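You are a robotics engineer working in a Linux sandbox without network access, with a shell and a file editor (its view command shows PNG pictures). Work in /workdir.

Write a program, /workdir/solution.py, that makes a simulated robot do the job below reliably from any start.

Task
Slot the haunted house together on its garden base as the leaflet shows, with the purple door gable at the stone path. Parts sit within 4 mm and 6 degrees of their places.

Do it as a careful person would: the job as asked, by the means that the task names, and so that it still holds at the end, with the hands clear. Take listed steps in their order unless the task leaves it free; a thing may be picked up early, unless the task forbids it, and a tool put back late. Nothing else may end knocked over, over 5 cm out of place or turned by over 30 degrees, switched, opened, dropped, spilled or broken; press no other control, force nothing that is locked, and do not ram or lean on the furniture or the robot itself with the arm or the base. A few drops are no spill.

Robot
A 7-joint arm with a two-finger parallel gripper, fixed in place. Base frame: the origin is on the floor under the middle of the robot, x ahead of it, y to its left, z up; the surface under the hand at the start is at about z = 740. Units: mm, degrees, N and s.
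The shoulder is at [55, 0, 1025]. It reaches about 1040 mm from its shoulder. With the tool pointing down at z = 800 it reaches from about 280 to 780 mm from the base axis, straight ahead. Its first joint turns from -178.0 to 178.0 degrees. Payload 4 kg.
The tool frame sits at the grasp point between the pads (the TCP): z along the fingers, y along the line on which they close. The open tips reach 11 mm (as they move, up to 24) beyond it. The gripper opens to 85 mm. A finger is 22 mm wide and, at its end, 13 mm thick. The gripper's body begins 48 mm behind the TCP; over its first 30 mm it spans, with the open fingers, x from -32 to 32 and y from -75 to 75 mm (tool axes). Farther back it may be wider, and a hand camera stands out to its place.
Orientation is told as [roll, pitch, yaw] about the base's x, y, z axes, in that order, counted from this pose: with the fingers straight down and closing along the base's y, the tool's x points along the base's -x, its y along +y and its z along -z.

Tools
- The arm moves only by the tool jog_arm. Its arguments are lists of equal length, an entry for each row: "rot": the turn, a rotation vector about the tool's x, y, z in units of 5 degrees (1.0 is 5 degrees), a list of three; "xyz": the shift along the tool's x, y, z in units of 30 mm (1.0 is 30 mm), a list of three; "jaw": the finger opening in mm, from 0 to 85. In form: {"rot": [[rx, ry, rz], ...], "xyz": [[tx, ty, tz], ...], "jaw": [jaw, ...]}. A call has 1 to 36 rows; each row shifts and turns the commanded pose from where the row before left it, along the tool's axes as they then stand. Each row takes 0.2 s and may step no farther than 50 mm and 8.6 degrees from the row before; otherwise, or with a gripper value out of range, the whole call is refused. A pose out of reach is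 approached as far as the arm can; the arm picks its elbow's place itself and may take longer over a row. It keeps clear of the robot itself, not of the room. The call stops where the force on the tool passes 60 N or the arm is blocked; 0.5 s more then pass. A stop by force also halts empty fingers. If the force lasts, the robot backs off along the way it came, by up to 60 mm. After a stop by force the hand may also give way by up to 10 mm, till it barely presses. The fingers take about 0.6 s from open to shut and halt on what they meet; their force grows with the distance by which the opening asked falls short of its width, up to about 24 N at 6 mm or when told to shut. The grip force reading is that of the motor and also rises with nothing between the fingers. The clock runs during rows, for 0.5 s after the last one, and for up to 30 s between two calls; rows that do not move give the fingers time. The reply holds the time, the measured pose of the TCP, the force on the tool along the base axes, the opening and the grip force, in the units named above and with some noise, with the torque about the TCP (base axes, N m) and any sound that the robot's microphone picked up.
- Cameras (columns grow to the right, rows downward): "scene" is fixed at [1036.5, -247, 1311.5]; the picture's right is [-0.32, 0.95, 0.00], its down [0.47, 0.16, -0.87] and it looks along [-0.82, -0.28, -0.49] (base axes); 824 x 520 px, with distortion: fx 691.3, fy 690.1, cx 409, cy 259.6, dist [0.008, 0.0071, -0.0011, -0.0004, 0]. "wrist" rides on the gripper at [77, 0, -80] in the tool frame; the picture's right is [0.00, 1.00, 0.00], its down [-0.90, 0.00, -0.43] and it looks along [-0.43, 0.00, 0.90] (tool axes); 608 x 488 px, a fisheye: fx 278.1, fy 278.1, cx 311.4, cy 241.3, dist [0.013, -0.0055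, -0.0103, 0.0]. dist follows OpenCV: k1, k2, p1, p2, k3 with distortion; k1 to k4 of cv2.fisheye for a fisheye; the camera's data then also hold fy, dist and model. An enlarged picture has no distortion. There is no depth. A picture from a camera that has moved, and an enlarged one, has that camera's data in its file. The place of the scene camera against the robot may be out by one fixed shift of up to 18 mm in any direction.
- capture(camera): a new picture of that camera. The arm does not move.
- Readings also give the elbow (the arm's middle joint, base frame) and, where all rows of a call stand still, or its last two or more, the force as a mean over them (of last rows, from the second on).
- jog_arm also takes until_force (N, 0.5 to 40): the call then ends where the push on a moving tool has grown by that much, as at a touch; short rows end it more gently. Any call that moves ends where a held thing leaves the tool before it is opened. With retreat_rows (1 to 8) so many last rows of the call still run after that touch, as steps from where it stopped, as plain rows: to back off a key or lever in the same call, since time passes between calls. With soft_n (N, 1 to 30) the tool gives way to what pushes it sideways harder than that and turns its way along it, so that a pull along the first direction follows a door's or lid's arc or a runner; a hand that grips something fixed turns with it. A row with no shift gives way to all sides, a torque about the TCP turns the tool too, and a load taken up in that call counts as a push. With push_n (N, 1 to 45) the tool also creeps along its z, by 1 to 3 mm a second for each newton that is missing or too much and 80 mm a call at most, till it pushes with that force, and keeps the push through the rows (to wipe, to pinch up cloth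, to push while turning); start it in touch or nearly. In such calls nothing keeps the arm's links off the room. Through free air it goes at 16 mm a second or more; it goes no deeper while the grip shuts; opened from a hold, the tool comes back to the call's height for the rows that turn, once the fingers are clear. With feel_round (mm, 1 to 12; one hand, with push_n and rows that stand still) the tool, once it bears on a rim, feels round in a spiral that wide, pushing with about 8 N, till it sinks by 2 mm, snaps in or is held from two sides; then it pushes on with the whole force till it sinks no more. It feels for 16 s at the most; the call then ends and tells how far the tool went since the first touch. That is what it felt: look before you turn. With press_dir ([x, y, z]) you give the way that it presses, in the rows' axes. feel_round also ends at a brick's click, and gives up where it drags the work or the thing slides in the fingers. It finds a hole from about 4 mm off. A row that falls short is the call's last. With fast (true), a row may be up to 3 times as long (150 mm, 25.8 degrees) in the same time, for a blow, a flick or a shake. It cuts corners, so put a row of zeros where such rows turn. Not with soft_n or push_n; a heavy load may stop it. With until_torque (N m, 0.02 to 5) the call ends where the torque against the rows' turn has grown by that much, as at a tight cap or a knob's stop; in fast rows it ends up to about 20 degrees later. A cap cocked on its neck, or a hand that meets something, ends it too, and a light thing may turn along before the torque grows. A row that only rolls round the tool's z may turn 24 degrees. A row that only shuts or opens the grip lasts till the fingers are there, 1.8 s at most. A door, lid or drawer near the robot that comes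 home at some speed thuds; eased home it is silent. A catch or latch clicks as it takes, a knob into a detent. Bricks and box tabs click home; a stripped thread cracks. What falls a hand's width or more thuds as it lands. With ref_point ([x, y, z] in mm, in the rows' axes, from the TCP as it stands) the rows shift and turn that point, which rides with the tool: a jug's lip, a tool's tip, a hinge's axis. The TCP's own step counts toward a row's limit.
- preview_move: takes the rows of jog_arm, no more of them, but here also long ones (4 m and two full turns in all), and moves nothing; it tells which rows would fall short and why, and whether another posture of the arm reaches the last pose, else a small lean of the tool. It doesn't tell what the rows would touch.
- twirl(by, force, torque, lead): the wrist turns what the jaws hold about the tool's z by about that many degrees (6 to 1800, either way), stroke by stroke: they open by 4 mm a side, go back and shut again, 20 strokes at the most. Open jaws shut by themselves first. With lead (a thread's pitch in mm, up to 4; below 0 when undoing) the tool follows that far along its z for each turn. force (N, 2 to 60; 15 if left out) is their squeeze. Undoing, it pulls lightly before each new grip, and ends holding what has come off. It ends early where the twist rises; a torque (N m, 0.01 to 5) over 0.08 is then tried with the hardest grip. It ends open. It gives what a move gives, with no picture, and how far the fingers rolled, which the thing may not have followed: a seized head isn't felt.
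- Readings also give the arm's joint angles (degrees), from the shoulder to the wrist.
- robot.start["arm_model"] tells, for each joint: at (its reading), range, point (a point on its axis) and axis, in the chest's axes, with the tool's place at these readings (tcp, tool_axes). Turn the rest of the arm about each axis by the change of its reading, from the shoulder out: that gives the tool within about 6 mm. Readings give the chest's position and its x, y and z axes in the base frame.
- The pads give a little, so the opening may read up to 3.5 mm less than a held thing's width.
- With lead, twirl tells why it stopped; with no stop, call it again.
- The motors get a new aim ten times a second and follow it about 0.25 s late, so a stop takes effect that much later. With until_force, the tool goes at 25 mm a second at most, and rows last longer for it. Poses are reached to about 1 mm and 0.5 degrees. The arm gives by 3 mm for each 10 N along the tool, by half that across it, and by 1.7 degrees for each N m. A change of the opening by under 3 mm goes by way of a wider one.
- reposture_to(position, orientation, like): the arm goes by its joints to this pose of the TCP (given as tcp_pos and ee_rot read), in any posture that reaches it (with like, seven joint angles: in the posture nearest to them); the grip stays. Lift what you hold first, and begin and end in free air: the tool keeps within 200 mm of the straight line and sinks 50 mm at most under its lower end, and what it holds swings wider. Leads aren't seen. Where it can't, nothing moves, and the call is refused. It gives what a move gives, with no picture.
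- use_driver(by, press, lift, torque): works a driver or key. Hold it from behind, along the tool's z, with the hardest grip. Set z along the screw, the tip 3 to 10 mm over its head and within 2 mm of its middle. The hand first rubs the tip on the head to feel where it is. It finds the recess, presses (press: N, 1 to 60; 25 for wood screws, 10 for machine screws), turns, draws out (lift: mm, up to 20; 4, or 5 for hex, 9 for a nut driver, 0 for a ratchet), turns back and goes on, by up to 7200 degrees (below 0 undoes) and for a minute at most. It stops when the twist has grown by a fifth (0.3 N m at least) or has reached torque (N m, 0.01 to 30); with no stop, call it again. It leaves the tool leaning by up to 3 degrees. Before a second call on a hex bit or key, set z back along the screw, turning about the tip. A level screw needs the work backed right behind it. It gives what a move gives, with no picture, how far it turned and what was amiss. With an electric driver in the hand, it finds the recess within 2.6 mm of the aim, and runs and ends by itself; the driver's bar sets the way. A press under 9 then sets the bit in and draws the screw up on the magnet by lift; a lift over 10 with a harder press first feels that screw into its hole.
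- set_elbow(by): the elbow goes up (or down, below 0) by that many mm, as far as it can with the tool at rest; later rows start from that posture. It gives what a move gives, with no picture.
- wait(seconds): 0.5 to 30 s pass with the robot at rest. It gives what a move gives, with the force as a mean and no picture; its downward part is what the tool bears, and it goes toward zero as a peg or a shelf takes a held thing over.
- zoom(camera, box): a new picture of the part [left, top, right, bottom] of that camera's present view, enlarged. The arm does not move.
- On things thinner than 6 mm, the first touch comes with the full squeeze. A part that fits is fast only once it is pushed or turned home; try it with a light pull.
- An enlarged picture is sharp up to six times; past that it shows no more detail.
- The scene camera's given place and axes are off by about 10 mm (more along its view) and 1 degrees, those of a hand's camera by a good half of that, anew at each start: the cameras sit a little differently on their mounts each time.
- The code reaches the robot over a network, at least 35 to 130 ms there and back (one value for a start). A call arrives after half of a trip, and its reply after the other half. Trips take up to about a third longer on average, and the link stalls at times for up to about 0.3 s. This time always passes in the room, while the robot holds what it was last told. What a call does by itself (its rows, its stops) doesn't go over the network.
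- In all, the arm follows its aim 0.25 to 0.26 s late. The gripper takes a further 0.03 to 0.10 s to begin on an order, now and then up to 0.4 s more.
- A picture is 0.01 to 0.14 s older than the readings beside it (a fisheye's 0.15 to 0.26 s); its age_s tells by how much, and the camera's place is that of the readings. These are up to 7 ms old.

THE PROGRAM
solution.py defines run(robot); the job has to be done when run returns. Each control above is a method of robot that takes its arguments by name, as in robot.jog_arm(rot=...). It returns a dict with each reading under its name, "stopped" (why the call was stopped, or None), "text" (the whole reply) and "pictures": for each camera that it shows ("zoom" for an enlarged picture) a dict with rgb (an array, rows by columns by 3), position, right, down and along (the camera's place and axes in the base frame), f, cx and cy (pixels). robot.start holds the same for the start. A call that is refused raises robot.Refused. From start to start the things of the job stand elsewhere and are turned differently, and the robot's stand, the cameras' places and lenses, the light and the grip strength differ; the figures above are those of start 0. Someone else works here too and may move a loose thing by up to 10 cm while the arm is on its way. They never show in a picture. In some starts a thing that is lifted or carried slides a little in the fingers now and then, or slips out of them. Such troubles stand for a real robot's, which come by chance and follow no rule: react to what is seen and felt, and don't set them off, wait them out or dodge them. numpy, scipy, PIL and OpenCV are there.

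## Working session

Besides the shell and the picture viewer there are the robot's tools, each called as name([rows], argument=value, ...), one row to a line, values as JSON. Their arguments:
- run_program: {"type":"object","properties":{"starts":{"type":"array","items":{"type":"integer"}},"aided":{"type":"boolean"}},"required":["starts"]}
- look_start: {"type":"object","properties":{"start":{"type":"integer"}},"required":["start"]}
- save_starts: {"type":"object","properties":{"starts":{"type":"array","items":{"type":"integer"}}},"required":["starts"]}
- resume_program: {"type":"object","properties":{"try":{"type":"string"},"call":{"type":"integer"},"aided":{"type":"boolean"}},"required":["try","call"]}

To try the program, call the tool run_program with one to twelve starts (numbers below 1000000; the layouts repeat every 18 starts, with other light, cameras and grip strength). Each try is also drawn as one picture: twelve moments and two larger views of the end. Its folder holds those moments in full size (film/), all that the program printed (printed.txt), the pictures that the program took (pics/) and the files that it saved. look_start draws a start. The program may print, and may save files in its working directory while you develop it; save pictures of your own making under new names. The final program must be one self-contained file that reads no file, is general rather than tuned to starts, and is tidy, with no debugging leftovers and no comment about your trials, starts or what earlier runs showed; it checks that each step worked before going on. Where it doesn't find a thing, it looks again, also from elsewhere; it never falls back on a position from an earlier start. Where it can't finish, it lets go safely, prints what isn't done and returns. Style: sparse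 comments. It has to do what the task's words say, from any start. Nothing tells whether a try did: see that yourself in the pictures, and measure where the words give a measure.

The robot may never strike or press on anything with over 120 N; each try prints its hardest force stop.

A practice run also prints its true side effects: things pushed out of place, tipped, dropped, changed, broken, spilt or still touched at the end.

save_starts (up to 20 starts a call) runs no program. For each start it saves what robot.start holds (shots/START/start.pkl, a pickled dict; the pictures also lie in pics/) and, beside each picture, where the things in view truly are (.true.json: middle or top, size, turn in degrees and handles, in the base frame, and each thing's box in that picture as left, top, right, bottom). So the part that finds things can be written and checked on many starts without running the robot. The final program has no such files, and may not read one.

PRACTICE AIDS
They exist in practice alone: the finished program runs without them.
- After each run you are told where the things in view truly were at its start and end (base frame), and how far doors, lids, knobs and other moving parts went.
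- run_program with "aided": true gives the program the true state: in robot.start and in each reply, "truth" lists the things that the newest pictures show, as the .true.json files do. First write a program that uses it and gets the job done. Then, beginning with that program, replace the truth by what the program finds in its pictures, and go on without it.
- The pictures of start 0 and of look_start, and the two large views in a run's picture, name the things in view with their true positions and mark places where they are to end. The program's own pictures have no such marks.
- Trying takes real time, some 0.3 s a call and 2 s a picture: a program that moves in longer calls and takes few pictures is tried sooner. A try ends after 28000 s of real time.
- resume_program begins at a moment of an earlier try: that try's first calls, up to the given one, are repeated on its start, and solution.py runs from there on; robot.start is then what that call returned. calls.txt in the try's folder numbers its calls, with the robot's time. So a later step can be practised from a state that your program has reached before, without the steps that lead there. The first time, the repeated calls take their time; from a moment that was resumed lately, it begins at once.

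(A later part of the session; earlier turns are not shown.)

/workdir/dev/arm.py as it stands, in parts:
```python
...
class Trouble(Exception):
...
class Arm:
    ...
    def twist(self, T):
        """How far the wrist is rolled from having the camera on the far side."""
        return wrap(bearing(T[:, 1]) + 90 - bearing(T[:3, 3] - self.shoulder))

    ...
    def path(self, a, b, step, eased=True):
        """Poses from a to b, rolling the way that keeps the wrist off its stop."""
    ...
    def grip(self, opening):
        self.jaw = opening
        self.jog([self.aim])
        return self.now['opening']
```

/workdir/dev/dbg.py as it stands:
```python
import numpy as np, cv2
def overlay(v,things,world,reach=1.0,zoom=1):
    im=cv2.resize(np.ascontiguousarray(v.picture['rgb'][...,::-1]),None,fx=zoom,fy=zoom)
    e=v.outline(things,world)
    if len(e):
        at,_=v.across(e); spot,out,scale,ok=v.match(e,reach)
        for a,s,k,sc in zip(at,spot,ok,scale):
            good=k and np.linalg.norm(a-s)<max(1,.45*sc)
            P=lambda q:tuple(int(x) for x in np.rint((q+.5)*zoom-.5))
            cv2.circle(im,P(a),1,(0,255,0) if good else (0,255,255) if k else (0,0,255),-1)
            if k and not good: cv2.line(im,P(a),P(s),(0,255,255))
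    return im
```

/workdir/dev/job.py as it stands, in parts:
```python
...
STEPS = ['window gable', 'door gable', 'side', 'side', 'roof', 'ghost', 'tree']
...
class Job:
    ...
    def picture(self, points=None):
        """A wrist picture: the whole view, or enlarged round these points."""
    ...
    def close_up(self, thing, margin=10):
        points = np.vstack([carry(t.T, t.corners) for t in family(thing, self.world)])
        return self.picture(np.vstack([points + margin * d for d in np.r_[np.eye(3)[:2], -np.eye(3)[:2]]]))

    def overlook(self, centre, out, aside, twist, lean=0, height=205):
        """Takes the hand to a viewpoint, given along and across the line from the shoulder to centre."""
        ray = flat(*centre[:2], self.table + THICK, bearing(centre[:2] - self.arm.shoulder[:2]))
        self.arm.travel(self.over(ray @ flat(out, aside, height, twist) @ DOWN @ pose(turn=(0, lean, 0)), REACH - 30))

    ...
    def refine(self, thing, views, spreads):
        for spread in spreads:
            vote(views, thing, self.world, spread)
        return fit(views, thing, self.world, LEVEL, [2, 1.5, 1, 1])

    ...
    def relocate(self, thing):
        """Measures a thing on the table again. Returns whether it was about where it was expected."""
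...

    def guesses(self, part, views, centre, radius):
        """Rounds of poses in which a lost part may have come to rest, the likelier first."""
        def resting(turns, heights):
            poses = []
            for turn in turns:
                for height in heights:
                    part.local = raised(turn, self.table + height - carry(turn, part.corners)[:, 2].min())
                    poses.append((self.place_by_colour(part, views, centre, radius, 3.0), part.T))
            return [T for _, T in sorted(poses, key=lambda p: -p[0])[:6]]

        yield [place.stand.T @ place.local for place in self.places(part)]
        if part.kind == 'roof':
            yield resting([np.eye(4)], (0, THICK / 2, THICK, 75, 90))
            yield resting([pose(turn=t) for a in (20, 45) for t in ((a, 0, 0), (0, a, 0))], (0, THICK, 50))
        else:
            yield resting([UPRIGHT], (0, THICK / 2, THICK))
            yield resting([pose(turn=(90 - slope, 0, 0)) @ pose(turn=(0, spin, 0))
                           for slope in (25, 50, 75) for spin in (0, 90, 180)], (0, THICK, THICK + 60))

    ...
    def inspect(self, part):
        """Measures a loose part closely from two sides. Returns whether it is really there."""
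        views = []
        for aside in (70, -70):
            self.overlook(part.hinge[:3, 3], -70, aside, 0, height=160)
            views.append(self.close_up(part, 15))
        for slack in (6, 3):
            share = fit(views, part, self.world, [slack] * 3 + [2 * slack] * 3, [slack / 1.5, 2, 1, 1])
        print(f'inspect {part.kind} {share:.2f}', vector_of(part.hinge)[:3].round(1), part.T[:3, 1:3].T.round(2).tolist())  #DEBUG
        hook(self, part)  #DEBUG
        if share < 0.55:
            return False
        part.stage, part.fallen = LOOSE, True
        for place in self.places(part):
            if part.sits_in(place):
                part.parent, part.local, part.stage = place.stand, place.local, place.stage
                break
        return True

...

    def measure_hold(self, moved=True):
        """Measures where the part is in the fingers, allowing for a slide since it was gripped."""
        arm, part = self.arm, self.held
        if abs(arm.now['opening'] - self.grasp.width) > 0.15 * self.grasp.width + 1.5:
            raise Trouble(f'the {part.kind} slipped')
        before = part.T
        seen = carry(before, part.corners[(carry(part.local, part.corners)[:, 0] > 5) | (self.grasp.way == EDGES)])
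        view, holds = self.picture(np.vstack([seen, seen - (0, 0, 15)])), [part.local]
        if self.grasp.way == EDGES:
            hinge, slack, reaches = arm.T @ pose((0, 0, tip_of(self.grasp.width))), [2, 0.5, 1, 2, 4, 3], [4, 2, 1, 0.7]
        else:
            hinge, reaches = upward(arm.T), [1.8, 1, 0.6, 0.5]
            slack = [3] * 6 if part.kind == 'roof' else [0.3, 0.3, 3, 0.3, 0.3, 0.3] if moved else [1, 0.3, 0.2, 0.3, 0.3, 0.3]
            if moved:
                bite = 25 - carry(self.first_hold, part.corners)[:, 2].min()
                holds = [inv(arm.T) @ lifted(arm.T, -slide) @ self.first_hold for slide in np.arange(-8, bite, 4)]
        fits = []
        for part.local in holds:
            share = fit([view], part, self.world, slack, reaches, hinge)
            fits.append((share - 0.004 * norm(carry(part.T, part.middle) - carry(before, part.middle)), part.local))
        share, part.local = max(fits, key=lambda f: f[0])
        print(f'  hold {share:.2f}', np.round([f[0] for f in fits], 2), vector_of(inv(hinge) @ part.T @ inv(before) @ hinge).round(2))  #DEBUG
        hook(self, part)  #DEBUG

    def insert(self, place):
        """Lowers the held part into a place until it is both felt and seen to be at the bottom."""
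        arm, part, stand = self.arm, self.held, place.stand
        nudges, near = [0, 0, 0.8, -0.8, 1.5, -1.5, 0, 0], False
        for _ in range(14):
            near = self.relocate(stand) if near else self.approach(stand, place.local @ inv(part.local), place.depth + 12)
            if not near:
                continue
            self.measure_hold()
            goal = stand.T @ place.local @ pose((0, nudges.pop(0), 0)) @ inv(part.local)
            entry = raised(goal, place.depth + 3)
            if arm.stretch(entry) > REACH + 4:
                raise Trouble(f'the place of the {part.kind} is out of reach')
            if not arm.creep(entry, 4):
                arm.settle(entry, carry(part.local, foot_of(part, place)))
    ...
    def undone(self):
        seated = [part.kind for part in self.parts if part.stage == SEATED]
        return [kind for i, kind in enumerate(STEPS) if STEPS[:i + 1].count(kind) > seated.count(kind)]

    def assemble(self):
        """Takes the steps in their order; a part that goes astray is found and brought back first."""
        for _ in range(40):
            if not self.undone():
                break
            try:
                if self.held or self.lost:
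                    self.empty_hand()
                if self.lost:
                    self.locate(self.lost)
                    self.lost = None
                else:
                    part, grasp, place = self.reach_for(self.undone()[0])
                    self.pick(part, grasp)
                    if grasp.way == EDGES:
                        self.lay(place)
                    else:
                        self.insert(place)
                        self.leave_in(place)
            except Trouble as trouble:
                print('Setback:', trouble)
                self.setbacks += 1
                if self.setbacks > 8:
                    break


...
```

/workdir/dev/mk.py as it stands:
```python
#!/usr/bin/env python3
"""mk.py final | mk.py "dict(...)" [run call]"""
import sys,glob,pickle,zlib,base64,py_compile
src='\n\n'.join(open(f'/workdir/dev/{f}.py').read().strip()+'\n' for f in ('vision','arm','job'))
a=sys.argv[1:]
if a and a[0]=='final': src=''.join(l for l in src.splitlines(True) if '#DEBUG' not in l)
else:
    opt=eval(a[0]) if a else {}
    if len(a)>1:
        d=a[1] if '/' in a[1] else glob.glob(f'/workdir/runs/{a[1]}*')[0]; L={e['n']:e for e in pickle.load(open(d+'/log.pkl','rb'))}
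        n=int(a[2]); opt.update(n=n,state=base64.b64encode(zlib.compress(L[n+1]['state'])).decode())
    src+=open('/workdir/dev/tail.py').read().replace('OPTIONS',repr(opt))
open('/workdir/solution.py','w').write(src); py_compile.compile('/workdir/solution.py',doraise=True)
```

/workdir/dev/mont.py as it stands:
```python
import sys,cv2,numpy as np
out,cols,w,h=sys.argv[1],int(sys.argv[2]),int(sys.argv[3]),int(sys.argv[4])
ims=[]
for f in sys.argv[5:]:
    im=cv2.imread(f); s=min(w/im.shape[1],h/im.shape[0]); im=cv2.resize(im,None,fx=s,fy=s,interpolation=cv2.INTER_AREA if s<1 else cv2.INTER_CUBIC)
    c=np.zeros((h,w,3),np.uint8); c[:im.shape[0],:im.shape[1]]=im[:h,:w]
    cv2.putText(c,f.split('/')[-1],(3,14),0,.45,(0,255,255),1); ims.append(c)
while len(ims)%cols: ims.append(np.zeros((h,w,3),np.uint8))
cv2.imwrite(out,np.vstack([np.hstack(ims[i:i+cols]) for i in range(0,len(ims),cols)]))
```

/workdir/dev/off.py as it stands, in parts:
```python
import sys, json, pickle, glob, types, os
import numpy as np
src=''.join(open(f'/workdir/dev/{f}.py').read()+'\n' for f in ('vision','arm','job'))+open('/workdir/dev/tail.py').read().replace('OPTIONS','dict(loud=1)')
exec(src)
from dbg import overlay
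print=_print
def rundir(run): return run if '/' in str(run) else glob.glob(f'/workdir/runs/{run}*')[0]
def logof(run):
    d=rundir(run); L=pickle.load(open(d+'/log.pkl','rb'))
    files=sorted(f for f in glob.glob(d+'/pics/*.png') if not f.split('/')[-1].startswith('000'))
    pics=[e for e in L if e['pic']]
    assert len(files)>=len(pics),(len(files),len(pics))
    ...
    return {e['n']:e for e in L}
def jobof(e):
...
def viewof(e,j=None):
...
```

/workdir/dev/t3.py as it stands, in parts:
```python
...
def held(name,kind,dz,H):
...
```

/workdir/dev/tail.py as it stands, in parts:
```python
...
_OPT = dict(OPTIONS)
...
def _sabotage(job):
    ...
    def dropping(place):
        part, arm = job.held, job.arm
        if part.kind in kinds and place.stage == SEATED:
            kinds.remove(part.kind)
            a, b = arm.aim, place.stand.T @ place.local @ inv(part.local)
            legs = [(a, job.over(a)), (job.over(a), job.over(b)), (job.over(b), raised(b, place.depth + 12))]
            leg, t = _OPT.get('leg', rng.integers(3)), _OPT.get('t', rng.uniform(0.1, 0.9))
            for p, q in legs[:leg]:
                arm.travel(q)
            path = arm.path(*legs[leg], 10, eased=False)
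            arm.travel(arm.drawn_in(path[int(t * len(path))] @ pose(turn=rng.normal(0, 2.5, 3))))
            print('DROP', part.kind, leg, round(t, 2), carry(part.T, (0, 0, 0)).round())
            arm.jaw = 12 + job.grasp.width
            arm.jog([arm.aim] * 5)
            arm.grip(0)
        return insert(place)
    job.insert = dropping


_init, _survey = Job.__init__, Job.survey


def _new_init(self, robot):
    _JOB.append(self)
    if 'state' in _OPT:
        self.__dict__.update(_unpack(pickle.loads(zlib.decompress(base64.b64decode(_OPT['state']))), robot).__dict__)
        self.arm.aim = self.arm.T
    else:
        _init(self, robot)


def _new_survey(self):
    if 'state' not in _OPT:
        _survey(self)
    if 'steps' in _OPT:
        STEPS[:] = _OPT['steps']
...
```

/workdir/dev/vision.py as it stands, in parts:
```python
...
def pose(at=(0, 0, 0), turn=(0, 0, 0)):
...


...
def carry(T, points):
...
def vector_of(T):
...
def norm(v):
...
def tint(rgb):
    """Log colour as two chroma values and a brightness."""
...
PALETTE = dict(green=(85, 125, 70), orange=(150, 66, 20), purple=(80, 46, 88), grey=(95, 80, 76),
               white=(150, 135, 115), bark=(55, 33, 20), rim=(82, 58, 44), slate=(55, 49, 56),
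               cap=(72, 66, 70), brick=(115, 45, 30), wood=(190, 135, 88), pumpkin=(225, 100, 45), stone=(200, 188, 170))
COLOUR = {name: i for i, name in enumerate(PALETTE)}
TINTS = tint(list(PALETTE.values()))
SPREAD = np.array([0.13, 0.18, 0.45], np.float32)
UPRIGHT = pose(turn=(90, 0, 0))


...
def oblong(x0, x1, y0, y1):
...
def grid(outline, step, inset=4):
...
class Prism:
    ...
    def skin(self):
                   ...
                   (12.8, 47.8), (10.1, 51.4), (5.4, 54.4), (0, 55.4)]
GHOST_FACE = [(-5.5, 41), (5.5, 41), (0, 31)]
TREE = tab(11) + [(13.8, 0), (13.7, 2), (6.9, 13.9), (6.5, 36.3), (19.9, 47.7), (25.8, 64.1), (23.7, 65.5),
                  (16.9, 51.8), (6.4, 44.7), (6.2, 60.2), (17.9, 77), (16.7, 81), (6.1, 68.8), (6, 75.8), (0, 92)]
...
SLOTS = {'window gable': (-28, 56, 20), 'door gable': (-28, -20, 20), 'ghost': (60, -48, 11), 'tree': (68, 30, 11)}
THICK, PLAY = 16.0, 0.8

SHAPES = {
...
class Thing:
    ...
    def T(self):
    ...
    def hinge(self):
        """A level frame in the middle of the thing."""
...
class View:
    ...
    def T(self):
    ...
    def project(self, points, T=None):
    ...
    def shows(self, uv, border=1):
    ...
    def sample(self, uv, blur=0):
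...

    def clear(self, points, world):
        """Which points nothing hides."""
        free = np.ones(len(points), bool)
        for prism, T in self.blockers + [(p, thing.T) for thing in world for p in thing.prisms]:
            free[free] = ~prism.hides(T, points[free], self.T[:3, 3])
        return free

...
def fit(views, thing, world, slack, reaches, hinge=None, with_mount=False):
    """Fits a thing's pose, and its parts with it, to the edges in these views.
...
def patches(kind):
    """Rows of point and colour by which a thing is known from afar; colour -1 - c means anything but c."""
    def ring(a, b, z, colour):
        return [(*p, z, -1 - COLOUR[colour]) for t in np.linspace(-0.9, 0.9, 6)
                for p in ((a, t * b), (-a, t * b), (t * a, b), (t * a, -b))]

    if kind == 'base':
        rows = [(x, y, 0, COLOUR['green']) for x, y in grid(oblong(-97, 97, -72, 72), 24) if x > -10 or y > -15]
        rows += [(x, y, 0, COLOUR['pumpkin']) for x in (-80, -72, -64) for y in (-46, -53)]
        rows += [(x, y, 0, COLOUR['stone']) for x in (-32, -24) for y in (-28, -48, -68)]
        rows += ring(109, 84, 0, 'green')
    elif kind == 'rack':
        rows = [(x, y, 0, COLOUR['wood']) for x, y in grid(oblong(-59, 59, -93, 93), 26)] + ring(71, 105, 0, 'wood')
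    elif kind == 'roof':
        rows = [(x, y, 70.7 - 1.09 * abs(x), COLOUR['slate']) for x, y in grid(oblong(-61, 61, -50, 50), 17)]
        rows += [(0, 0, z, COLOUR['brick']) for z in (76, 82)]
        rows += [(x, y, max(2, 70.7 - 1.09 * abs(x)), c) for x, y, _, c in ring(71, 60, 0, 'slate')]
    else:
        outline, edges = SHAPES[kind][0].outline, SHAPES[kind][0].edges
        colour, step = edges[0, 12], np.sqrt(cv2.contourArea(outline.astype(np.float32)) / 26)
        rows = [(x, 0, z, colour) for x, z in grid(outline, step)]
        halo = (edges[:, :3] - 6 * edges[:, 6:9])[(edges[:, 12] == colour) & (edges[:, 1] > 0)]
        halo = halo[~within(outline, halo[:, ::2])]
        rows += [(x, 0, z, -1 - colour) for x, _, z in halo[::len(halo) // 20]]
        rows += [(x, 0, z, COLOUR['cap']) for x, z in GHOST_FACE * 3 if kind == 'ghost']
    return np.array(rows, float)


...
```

View /workdir/dev/m.png

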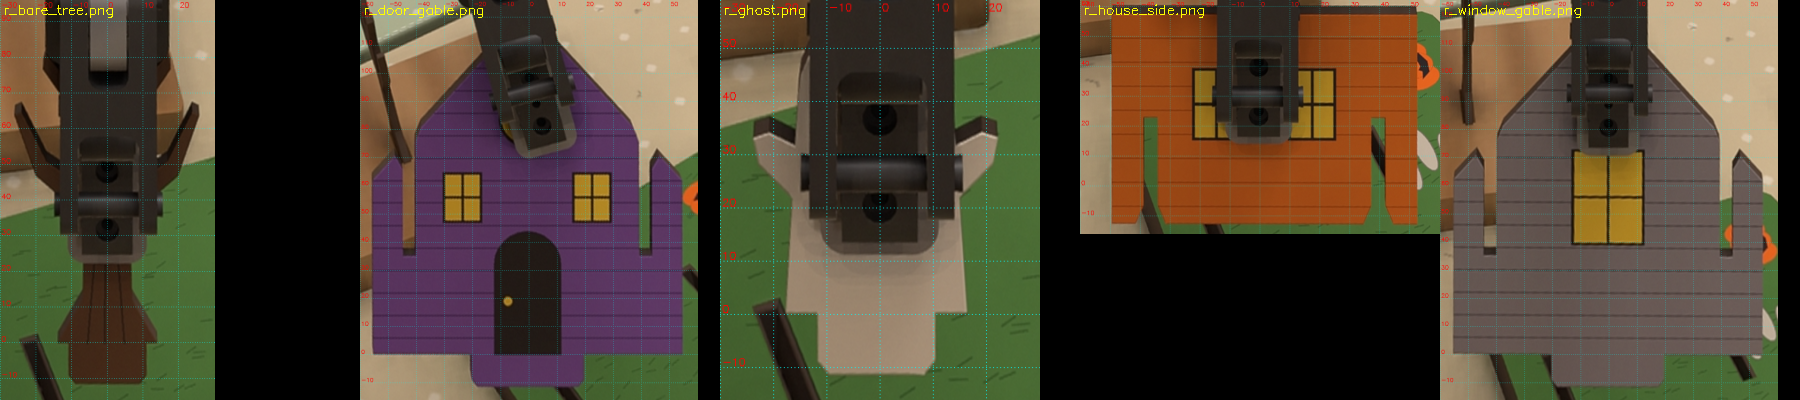

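```bash
cd /workdir; cp dev/vision.py dev/vision_v4.py; cp dev/job.py dev/job_v4.py; python3 - <<'E'
import cv2,numpy as np
for f,pts in (('window_gable',[(300,450),(400,500),(200,650)]),('door_gable',[(190,390),(520,400),(360,620)]),('house_side',[(245,160),(490,240)])):
    im=cv2.imread(f'dev/r_{f}.png')[...,::-1]
    print(f,[im[y,x].tolist() for x,y in pts])
E
python3 - <<'E'
import sys; sys.path.insert(0,'/workdir/dev')
from off import *
for run,n in (('016_start3',39),('016_start8',38),('016_start7',39),('016_start1',134),('016_start5',40),('016_start11',40),('015_start12',30)):
    L=logof(run); e=L[n]; j=jobof(e); v=viewof(e,j)
    t=[t for t in e['truth'] if t['name']=='window gable'][0]
    uv=v.project(np.array(t['centre'])+j.arm.offset); u,w=np.round(uv).astype(int)
    p=v.rgb[w-18:w+18,u-18:u+18].reshape(-1,3); tt=tint(p)-j.wrist.cast
    y=tt[:,1]<-0.6
    print(run,t,'\n  yellow',np.median(tt[y],0).round(2),np.median(p[y],0),'grey',np.median(tt[~y],0).round(2), j.wrist.cast.round(2))
print(dict(zip(PALETTE,TINTS.round(2).tolist())))
E
```

```text
window_gable [[162, 121, 32], [173, 130, 35], [97, 84, 78]]
door_gable [[167, 124, 33], [176, 134, 35], [0, 255, 255]]
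house_side [[138, 103, 26], [168, 127, 33]]
016_start3 {'name': 'window gable', 'centre': [229.0, -498.0, 758.0], 'size': [110.0, 4.0, 134.0], 'yaw': -163.0, 'tilt': 90, 'foot_top_z': [756.0, 760.0]} 
  yellow [ 0.08 -0.81  4.95] [224. 182.  73.] grey [0.01 0.   4.84] [ 0.12 -0.03  0.1 ]
016_start8 {'name': 'window gable', 'centre': [109.0, -562.0, 805.0], 'size': [110.0, 4.0, 134.0], 'yaw': 179.0, 'tilt': 40, 'foot_top_z': [753.0, 858.0]} 
  yellow [ 0.13 -1.04  4.7 ] [187. 150.  47.] grey [ 0.02 -0.02  4.63] [ 0.08 -0.02  0.11]
016_start7 {'name': 'window gable', 'centre': [265.0, -409.0, 753.0], 'size': [110.0, 4.0, 134.0], 'yaw': -8.0, 'tilt': 100, 'foot_top_z': [740.0, 767.0]} 
  yellow [ 0.09 -0.86  4.93] [216. 184.  71.] grey [ 0.01 -0.01  4.83] [0.06 0.03 0.09]Traceback (most recent call last):
  File "<stdin>", line 4, in <module>
KeyError: 134
```

```bash
cd /workdir; python3 - <<'E'
import re
s=open('dev/off.py').read()
s=s.replace("else glob.glob(f'/workdir/runs/{run}*')[0]","else sorted(glob.glob(f'/workdir/runs/{run}*'),key=len)[0]")
open('dev/off.py','w').write(s)
s=open('dev/mk.py').read()
s=s.replace("glob.glob(f'/workdir/runs/{a[1]}*')[0]","sorted(glob.glob(f'/workdir/runs/{a[1]}*'),key=len)[0]")
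open('dev/mk.py','w').write(s)
E
cat > dev/tints.py <<'E'
import sys; sys.path.insert(0,'/workdir/dev')
from off import *
import collections
acc=collections.defaultdict(list)
for run in sys.argv[1:]:
    L=logof(run)
    for n,e in L.items():
        if not e['pic'] or n<18 or n+1 not in L or n%2: continue
        j=jobof(L[n+1]); v=viewof(e,j)
        for p in j.world:
            if not isinstance(p,Part): continue
            rows=patches(p.kind); rows=rows[rows[:,3]>=0]
            P=carry(p.T,rows[:,:3]); 
            nrm=p.T[:3,1]; s=v.T[:3,3]-P[0]; c=nrm@s/norm(s)
            if p.kind!='roof':
                if abs(c)<0.3: continue
                P=P+2.3*np.sign(c)*nrm
            else: P=P+(0,0,2)
            ok=v.shows(v.project(P),5); 
            if not ok.any(): continue
            ok[ok]=v.clear(P[ok],j.world)
            for col in set(rows[ok,3]):
                k=ok&(rows[:,3]==col)
                if k.sum()>=2: acc[p.kind,list(PALETTE)[int(col)],'flat' if abs(nrm[2])>0.5 else 'held' if p is j.held else 'up'].append(np.median(tint(v.sample(v.project(P[k]))),0)-j.wrist.cast)
for k in sorted(acc):
    a=np.array(acc[k]); print(k,len(a),np.median(a,0).round(2),'sd',((np.percentile(a,84,0)-np.percentile(a,16,0))/2).round(2),'pal',TINTS[COLOUR[k[1]]].round(2))
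E
python3 dev/tints.py 015_start15 015_start16 015_start4 015_start2 015_start0 016_start1 016_start5 016_start7 016_start11 014_start7
```

```text
('door gable', 'purple', 'up') 16 [0.27 0.24 3.79] sd [0.04 0.06 0.26] pal [0.47 0.56 4.37]
('ghost', 'cap', 'up') 46 [ 0.19 -0.32  3.32] sd [0.12 0.09 0.52] pal [0.08 0.05 4.37]
('ghost', 'white', 'up') 51 [ 0.11 -0.23  4.59] sd [0.08 0.03 0.22] pal [ 0.1  -0.15  4.96]
('roof', 'slate', 'held') 19 [0.04 0.03 4.01] sd [0.   0.01 0.09] pal [0.1  0.11 4.15]
('roof', 'slate', 'up') 106 [0.04 0.04 4.  ] sd [0.01 0.02 0.15] pal [0.1  0.11 4.15]
('side', 'orange', 'up') 78 [ 0.6  -0.86  3.73] sd [0.07 0.12 0.3 ] pal [ 0.74 -0.93  4.27]
('tree', 'bark', 'up') 41 [ 0.31 -0.39  3.55] sd [0.05 0.04 0.22] pal [ 0.41 -0.36  3.78]
('window gable', 'grey', 'flat') 39 [0.   0.01 4.79] sd [0.01 0.01 0.17] pal [ 0.15 -0.05  4.54]
('window gable', 'grey', 'up') 21 [-0.01 -0.21  4.01] sd [0.05 0.04 0.19] pal [ 0.15 -0.05  4.54]
```

```bash
cd /workdir; python3 - <<'E'
s=open('dev/vision.py').read()
s=s.replace("""pumpkin=(225, 100, 45), stone=(200, 188, 170))
""","""pumpkin=(225, 100, 45),
               stone=(200, 188, 170), yellow=(172, 126, 34), black=(34, 28, 22))
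""")
s=s.replace("""SPREAD = np.array([0.13, 0.18, 0.45], np.float32)
""","""SPREAD = np.array([0.13, 0.18, 0.45], np.float32)
SHADES = np.array([(1.16, 1.37, 1.46), (0.8, 0.95, 0.9), (0.51, 0.62, 0.5)])
""")
s=s.replace("""GHOST_FACE = [(-5.5, 41), (5.5, 41), (0, 31)]
""","")
s=s.replace("""THICK, PLAY = 16.0, 0.8
""","""# What is printed on the plates: colour, middle and half size.
PRINTS = {'window gable': [('yellow', 0, 55, 12, 16)],
          'door gable': [('yellow', -23, 55, 7, 9), ('yellow', 23, 55, 7, 9), ('yellow', 0, 83, 9, 9), ('black', 0, 21, 12, 21)],
          'side': [('yellow', -16, 40, 9, 12), ('yellow', 16, 40, 9, 12)],
          'ghost': [('black', -5.5, 41, 3, 4), ('black', 5.5, 41, 3, 4), ('black', 0, 31, 3, 4)]}
THICK, PLAY = 16.0, 0.8
""")
s=s.replace("""        rows = [(x, 0, z, colour) for x, z in grid(outline, step)]
""","""        prints = PRINTS.get(kind, [])
        rows = [(x, 0, z, colour) for x, z in grid(outline, step)
                if not any(abs(x - a) < w + 1 and abs(z - b) < h + 1 for _, a, b, w, h in prints)]
        rows += [(a + u * w, 0, b + v * h, COLOUR[ink]) for ink, a, b, w, h in prints
                 for u, v in oblong(-0.45, 0.45, -0.45, 0.45)]
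""")
s=s.replace("""        rows += [(x, 0, z, COLOUR['cap']) for x, z in GHOST_FACE * 3 if kind == 'ghost']
""","")
s=s.replace("""    def clear(self, points, world):""","""    def likeness(self, colour):
        \"\"\"How much each pixel looks like a colour, on a surface that lies, leans or stands.\"\"\"
        seen = tint(cv2.GaussianBlur(self.rgb, (0, 0), 0.7)) - self.camera.cast
        shades = tint(list(PALETTE.values())[colour] * SHADES)
        return np.exp(-0.5 * np.min([(((seen - shade) / SPREAD) ** 2).sum(-1) for shade in shades], 0))

    def covered(self, things):
        \"\"\"The pixels that show the hand or these things.\"\"\"
        mask = np.zeros(self.rgb.shape[:2], np.uint8)
        for prism, T in self.blockers + [(p, thing.T) for thing in things for p in thing.prisms]:
            uv = self.project(carry(T, prism.skin()))
            mask[tuple(uv[self.shows(uv)].astype(int).T[::-1])] = 1
        return cv2.morphologyEx(mask, cv2.MORPH_CLOSE, np.ones((9, 9))) > 0

    def clear(self, points, world):""")
s+='''

def hunt(views, kind, known, centre, radius):
    """Poses, turned any way, at which a thing's patches match the pictures where no known thing explains them."""
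    rows, cell, random = patches(kind), radius / 50, np.random.default_rng(0)
    inks, which = np.unique(np.maximum(rows[:, 3], -1 - rows[:, 3]).astype(int), return_inverse=True)
    low, shape = centre - (radius, radius, 0), np.array([101, 101, int(190 / cell)])
    spots = (low + cell * np.moveaxis(np.indices(shape), 0, -1)).reshape(shape[0], -1, 3)
    total, seen = 0, 0.5
    for view in views:
        uv, free = view.project(spots).astype(np.float32), 1 - 0.8 * view.covered(known).astype(np.float32)
        layers = [free * view.likeness(ink).astype(np.float32) for ink in inks] + [free]
        *likes, weight = (cv2.remap(layer, uv, None, cv2.INTER_LINEAR) for layer in layers)
        total, seen = total + np.sqrt(np.array(likes) * weight), seen + weight
    volume = ((total / seen) ** 2).reshape(-1, *shape)
    gain = np.where(rows[:, 3] >= 0, 1.0, -0.4 if kind == 'roof' else -1.0)

    def score(turns, places):
        cells = np.rint((turns @ rows[:, :3].T + (places - low)[..., None]) / cell).astype(int).swapaxes(0, 1)
        inside = cells.clip(0, shape[:, None, None] - 1)
        return volume[(which, *inside)] @ gain - (inside != cells).any(0) @ (gain > 0)

    odds = volume[which[0]].ravel().astype(float) ** 3
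    anchors = spots.reshape(-1, 3)[random.choice(len(odds), 60000, p=odds / odds.sum())]
    turns = Rotation.from_quat(random.normal(size=(len(anchors), 4))).as_matrix()
    places = anchors - (turns @ random.choice(rows[rows[:, 3] == rows[0, 3], :3], len(anchors))[..., None])[..., 0]
    scores, middle = score(turns, places), rows[:, :3].mean(0)
    keep = scores.argsort()[-600:]
    turns, places, scores = turns[keep], places[keep], scores[keep]
    for size in np.geomspace(9, 0.8, 250):
        tried = Rotation.from_rotvec(random.normal(0, 1.5 * size, (len(turns), 3)), degrees=True).as_matrix() @ turns
        there = places + (turns - tried) @ middle + random.normal(0, 0.6 * size, places.shape)
        new = score(tried, there)
        better = new > scores
        turns[better], places[better], scores[better] = tried[better], there[better], new[better]
    found, marks = [], []
    for k in scores.argsort()[::-1]:
        T = pose(places[k], Rotation.from_matrix(turns[k]).as_rotvec(degrees=True))
        mark = carry(T, [middle, middle + (0, 0, 30)])
        if len(found) < 8 and all(norm(mark - other).max() > 12 for other in marks):
            found.append(T)
            marks.append(mark)
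            SCORES.append(scores[k] / (gain > 0).sum())  #DEBUG
    return found
SCORES = []  #DEBUG
'''
open('dev/vision.py','w').write(s)
E
cat > dev/h1.py <<'E'
"""h1.py run n1,n2,.. : hunt offline"""
import sys,time; sys.path.insert(0,'/workdir/dev')
from off import *
import off
NAME=dict(tree='bare tree',side='house side',roof='house roof')
def test(run,ns,radius=200,show=False,centre=None):
    L=logof(run); j=jobof(L[ns[-1]]); views=[viewof(L[n],j) for n in ns]; p=j.lost
    if p in j.world: j.world.remove(p)
    tr=[t for n in ns for t in L[n]['truth'] if t['name']==NAME.get(p.kind,p.kind)]
    others=[q.hinge[:3,3] for q in j.world if q.kind==p.kind]
    tr=max(tr,key=lambda t:min([norm(o-t['centre']) for o in others]+[999]))
    c=np.r_[(p.hinge[:2,3]+tr['centre'][:2])/2,j.table] if centre is None else centre
    t=time.time(); SCORES.clear()
    Ts=hunt(views,p.kind,[q for q in j.world if isinstance(q,Part)],c,radius); t1=time.time()-t
    j.world.append(p); out=[]
    for T,s in zip(Ts,SCORES):
        p.local=T; d0=norm(p.hinge[:3,3]-j.arm.offset-tr['centre'])
        sh=fit(views,p,j.world,[8,8,8,12,12,12],[6,4,3,2,1.5,1])
        out.append((sh,s,d0,norm(p.hinge[:3,3]-j.arm.offset-tr['centre']),np.degrees(np.arccos(p.T[2,2]))-tr['tilt'],p.local))
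    b=max(out,key=lambda o:o[0])
    print(run,ns[0],p.kind,'tilt',tr['tilt'],'z',tr['centre'][2],f't {t1:.1f} {time.time()-t-t1:.1f}','OK' if b[3]<5 and abs(b[4])<6 else 'BAD', ' | '.join(f'{"*" if o is b else ""}{o[0]:.2f} {o[1]:.2f} {o[2]:.0f}>{o[3]:.0f}' for o in out))
    if show:
        p.local=b[5]; ims=[]
        for k,v in enumerate(views): f=f'/tmp/h{k}.png'; cv2.imwrite(f,overlay(v,[p],j.world,1.5)); ims.append(f)
        os.system(f'python3 /workdir/dev/mont.py /workdir/dev/m.png 3 608 490 '+' '.join(ims))
def sets(run):
    L=logof(run); out=[]
    for line in open(rundir(run)+'/dbg.txt'):
        if 'guess' in line or 'hunt' in line:
            n=int(line[1:].split()[0])
            if n not in [o[-1] for o in out]:
                ns=[]
                while n in L and (not L[n]['pic'] or L[n]['name']=='capture') and pickle.loads(L[n]['state'])['lost'] is not None and len(ns)<(5 if 'hunt' in line else 3):
                    if L[n]['pic']: ns.insert(0,n)
                    n-=1
                if ns: out.append(ns)
    return out
if __name__=='__main__':
    if len(sys.argv)>2 and sys.argv[2].isdigit():
        test(sys.argv[1],[s for s in sets(sys.argv[1]) if s[-1]>=int(sys.argv[2])][0],show=True)
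    else:
        for run in sys.argv[1:]:
            last=-99
            for ns in sets(run):
                if ns[0]-last>16: test(run,ns)
                last=ns[-1]
E
python3 dev/h1.py 016_start3 016_start6 016_start8 016_start1 016_start5 016_start7 016_start11 015_start12 015_start2 015_start10 015_start17
```

```text
016_start3 39 window gable tilt 90 z 758.0 t 2.2 3.4 OK 0.82 0.45 6>1 | *0.82 0.45 18>1 | 0.46 0.42 29>15 | 0.46 0.38 39>30 | 0.18 0.38 15>14 | 0.22 0.37 45>44 | 0.15 0.37 30>29 | 0.15 0.36 48>46
016_start6 35 window gable tilt 0 z 823.0 t 2.6 2.5 BAD 0.07 0.18 235>232 | 0.00 0.18 225>229 | 0.27 0.18 228>228 | 0.05 0.18 237>237 | 0.10 0.18 273>272 | 0.12 0.18 238>238 | 0.11 0.18 240>243 | *0.38 0.18 218>217
016_start8 38 window gable tilt 40 z 805.0 t 2.1 4.0 OK 0.85 0.52 4>4 | *0.85 0.49 15>5 | 0.74 0.49 17>6 | 0.73 0.42 29>6 | 0.41 0.41 28>28 | 0.22 0.39 4>7 | 0.15 0.38 11>12 | 0.20 0.37 19>19
016_start1 130 window gable tilt 90 z 758.0 t 2.3 3.1 OK *0.85 0.44 5>2 | 0.84 0.44 7>2 | 0.84 0.41 18>2 | 0.15 0.38 18>18 | 0.40 0.38 29>26 | 0.16 0.37 18>18 | 0.45 0.37 36>26 | 0.33 0.37 48>42
016_start5 36 window gable tilt 90 z 758.0 t 1.7 2.9 OK 0.90 0.57 1>1 | 0.90 0.56 9>1 | 0.90 0.53 22>0 | *0.90 0.50 11>1 | 0.38 0.48 29>10 | 0.17 0.47 18>19 | 0.19 0.46 19>17 | 0.13 0.46 24>23
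016_start7 35 window gable tilt 100 z 753.0 t 1.8 2.9 OK 0.85 0.54 3>0 | 0.85 0.51 11>0 | *0.85 0.47 15>1 | 0.49 0.46 22>8 | 0.38 0.45 27>21 | 0.52 0.44 32>16 | 0.17 0.42 22>21 | 0.21 0.41 28>29
016_start7 79 window gable tilt 90 z 758.0 t 1.8 2.6 OK 0.93 0.49 4>1 | *0.93 0.48 9>1 | 0.93 0.45 21>1 | 0.54 0.42 16>6 | 0.15 0.41 22>20 | 0.42 0.40 29>16 | 0.18 0.39 18>17 | 0.26 0.39 34>29
016_start11 36 window gable tilt 90 z 758.0 t 1.8 2.9 OK 0.90 0.55 5>1 | 0.90 0.54 15>1 | 0.90 0.54 6>1 | 0.23 0.47 31>22 | 0.18 0.47 22>21 | 0.90 0.47 29>1 | 0.17 0.46 29>29 | *0.90 0.45 20>1
015_start12 30 window gable tilt 40 z 805.0 t 2.2 2.9 OK 0.79 0.55 4>2 | *0.79 0.54 9>2 | 0.79 0.49 16>1 | 0.21 0.43 7>10 | 0.22 0.43 8>9 | 0.26 0.42 13>10 | 0.34 0.41 26>17 | 0.21 0.41 7>5
015_start2 33 window gable tilt 90 z 758.0 t 1.9 3.3 OK 0.92 0.53 7>1 | 0.92 0.50 7>1 | 0.92 0.49 15>1 | 0.92 0.47 21>1 | *0.93 0.47 22>1 | 0.15 0.44 20>19 | 0.15 0.44 19>20 | 0.16 0.43 26>22
015_start2 69 window gable tilt 90 z 758.0 t 2.1 3.1 OK *0.88 0.48 4>1 | 0.88 0.46 16>1 | 0.44 0.41 27>14 | 0.14 0.40 18>18 | 0.12 0.40 20>17 | 0.13 0.40 18>17 | 0.11 0.39 26>22 | 0.31 0.39 24>17
015_start2 95 window gable tilt 90 z 758.0 t 2.6 3.5 OK 0.87 0.49 4>0 | *0.87 0.48 11>0 | 0.87 0.46 10>0 | 0.69 0.45 21>1 | 0.37 0.42 32>20 | 0.13 0.41 20>16 | 0.17 0.39 19>19 | 0.15 0.39 17>18
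015_start2 121 window gable tilt 86 z 755.0 t 1.9 2.8 OK 0.82 0.49 2>1 | 0.81 0.46 14>1 | 0.40 0.43 25>19 | 0.18 0.40 19>21 | *0.82 0.39 29>1 | 0.14 0.39 21>18 | 0.15 0.38 21>23 | 0.33 0.38 38>25
015_start2 148 window gable tilt 86 z 755.0 t 1.8 2.8 OK *0.84 0.47 3>1 | 0.83 0.45 14>1 | 0.45 0.43 25>13 | 0.43 0.40 35>14 | 0.15 0.40 18>18 | 0.14 0.40 22>21 | 0.14 0.40 27>25 | 0.84 0.38 19>1
015_start10 30 window gable tilt 90 z 758.0 t 1.7 2.7 OK *0.90 0.56 3>1 | 0.90 0.54 11>1 | 0.34 0.50 21>8 | 0.82 0.50 24>1 | 0.35 0.45 33>27 | 0.21 0.43 21>16 | 0.89 0.43 24>1 | 0.22 0.43 41>35
015_start10 52 window gable tilt 90 z 758.0 t 1.8 4.3 OK 0.93 0.51 5>1 | 0.93 0.49 9>1 | *0.93 0.49 14>1 | 0.15 0.44 23>21 | 0.93 0.44 25>1 | 0.15 0.44 21>19 | 0.12 0.44 16>16 | 0.33 0.43 23>10
015_start10 76 window gable tilt 90 z 758.0 t 2.1 3.4 OK *0.94 0.48 3>1 | 0.94 0.46 10>1 | 0.94 0.46 15>1 | 0.34 0.42 25>21 | 0.15 0.41 20>19 | 0.15 0.39 19>19 | 0.13 0.39 21>20 | 0.30 0.39 21>15
015_start10 104 window gable tilt 92 z 756.0 t 2.5 3.1 OK *0.86 0.44 4>1 | 0.86 0.43 13>1 | 0.34 0.38 26>21 | 0.18 0.38 26>22 | 0.23 0.37 22>21 | 0.86 0.37 36>1 | 0.16 0.37 33>28 | 0.10 0.36 20>16
015_start17 205 ghost tilt 0 z 778.0 t 2.4 2.1 BAD 0.23 0.29 251>254 | 0.21 0.28 259>256 | 0.00 0.28 266>266 | 0.22 0.28 246>248 | *0.54 0.28 256>260 | 0.32 0.28 246>242 | 0.26 0.27 253>260 | 0.32 0.27 254>252
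```

```bash
cd /workdir; python3 - <<'E'
s=open('dev/job.py').read()
a=s.index("    def guesses(self"); b=s.index("        print(f'inspect {part.kind}")
s=s[:a]+'''    def circle(self, centre, width=110):
        """Takes the hand to one viewpoint after another round a spot."""
        near = max(-190, 420 - norm(centre[:2] - self.arm.shoulder[:2]))
        stations = [(max(near, -110), width, 100), (near, 0, 0, 30), (near + 170, 0, 0, 10), (max(near, -110), -width, -100)]
        for station in stations[::1 if self.arm.twist(self.arm.T) > 0 else -1]:
            yield self.overlook(centre, *station)

    def locate(self, part):
        """Finds a part that was dropped or is not as it was left, and notes how it stands or lies."""
        centre = np.r_[part.hinge[:2, 3], self.table - 2]
        for radius in (180, 260, 400):
            views = [self.picture() for _ in self.circle(centre, 0.6 * radius)]
            for stand in self.world:
                before = stand.local
                if not isinstance(stand, Part) and self.refine(stand, views, (14, 5)) < 0.5:
                    stand.local = before
            guesses = hunt(views, part.kind, [thing for thing in self.world if isinstance(thing, Part)], centre, radius)
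            self.world.append(part)
            fits = []
            for part.local in guesses + [place.stand.T @ place.local for place in self.places(part)]:
                fits.append((fit(views, part, self.world, [8, 8, 8, 12, 12, 12], [6, 4, 3, 2, 1.5, 1]), part.local))
            share, part.local = max(fits, key=lambda f: f[0])
            print(f'hunt {part.kind}', np.round([f[0] for f in fits], 2), vector_of(part.hinge)[:3].round(1))  #DEBUG
            if share > 0.35 and self.inspect(part):
                return
            self.world.remove(part)
        part.local = pose(centre - part.middle)
        raise Trouble(f'the {part.kind} was not found again')

    def inspect(self, part):
        """Measures a loose part closely from all sides. Returns whether it is really there."""
        views = [self.close_up(part, 15) for _ in self.circle(part.hinge[:3, 3], 70)]
        for slack in (6, 3):
            share = fit(views, part, self.world, [slack] * 3 + [2 * slack] * 3, [slack / 1.5, 2, 1, 1])
'''+s[b:]
s=s.replace("""        for _ in range(14):
            near = self.relocate(stand) if near""","""        for _ in range(14):
            self.check_grip()
            near = self.relocate(stand) if near""")
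s=s.replace('''        arm, part = self.arm, self.held
        if abs(arm.now['opening'] - self.grasp.width) > 0.15 * self.grasp.width + 1.5:
            raise Trouble(f'the {part.kind} slipped')
        before = part.T
''','''        self.check_grip()
        arm, part, before = self.arm, self.held, self.held.T
''')
s=s.replace('''    def measure_hold(self''','''    def check_grip(self):
        if abs(self.arm.now['opening'] - self.grasp.width) > 0.15 * self.grasp.width + 1.5:
            raise Trouble(f'the {self.held.kind} slipped')

    def measure_hold(self''')
s=s.replace("for _ in range(40):\n            if not self.undone()","for _ in range(90):\n            if not self.undone()").replace("self.setbacks > 8","self.setbacks > 24")
open('dev/job.py','w').write(s)
s=open('dev/tail.py').read()
s=s.replace("leg, t = _OPT.get('leg', rng.integers(3))","leg, t = _OPT.get('leg', rng.choice(3, p=(.25, .6, .15)))")
s=s.replace("""            arm.grip(0)
        return insert(place)
    job.insert = dropping
""","""            arm.grip(0)
            job.check_grip()
        return insert(place)
    job.insert = dropping

    def skipping(name):
        f = getattr(job, name)

        def g(x):
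            try:
                return f(x)
            except Trouble as trouble:
                kind = getattr(x, 'kind', x)
                gone = {'window gable': [kind, 'side', 'roof'], 'door gable': [kind, 'side', 'roof'], 'side': [kind, 'roof']}.get(kind, [kind])
                STEPS[:] = [k for k in STEPS if k not in gone]
                job.lost = None
                print('DROP gave up', kind)
                raise
        setattr(job, name, g)
    skipping('locate'), skipping('plan')
""")
open('dev/tail.py','w').write(s)
s=open('dev/h1.py').read().replace("5 if 'hunt' in line","4 if 'hunt' in line")
open('dev/h1.py','w').write(s)
E
python3 dev/mk.py "dict(drops=['window gable','door gable','side','roof','ghost','tree'],seed=1)"
```

```text
(no output)
```

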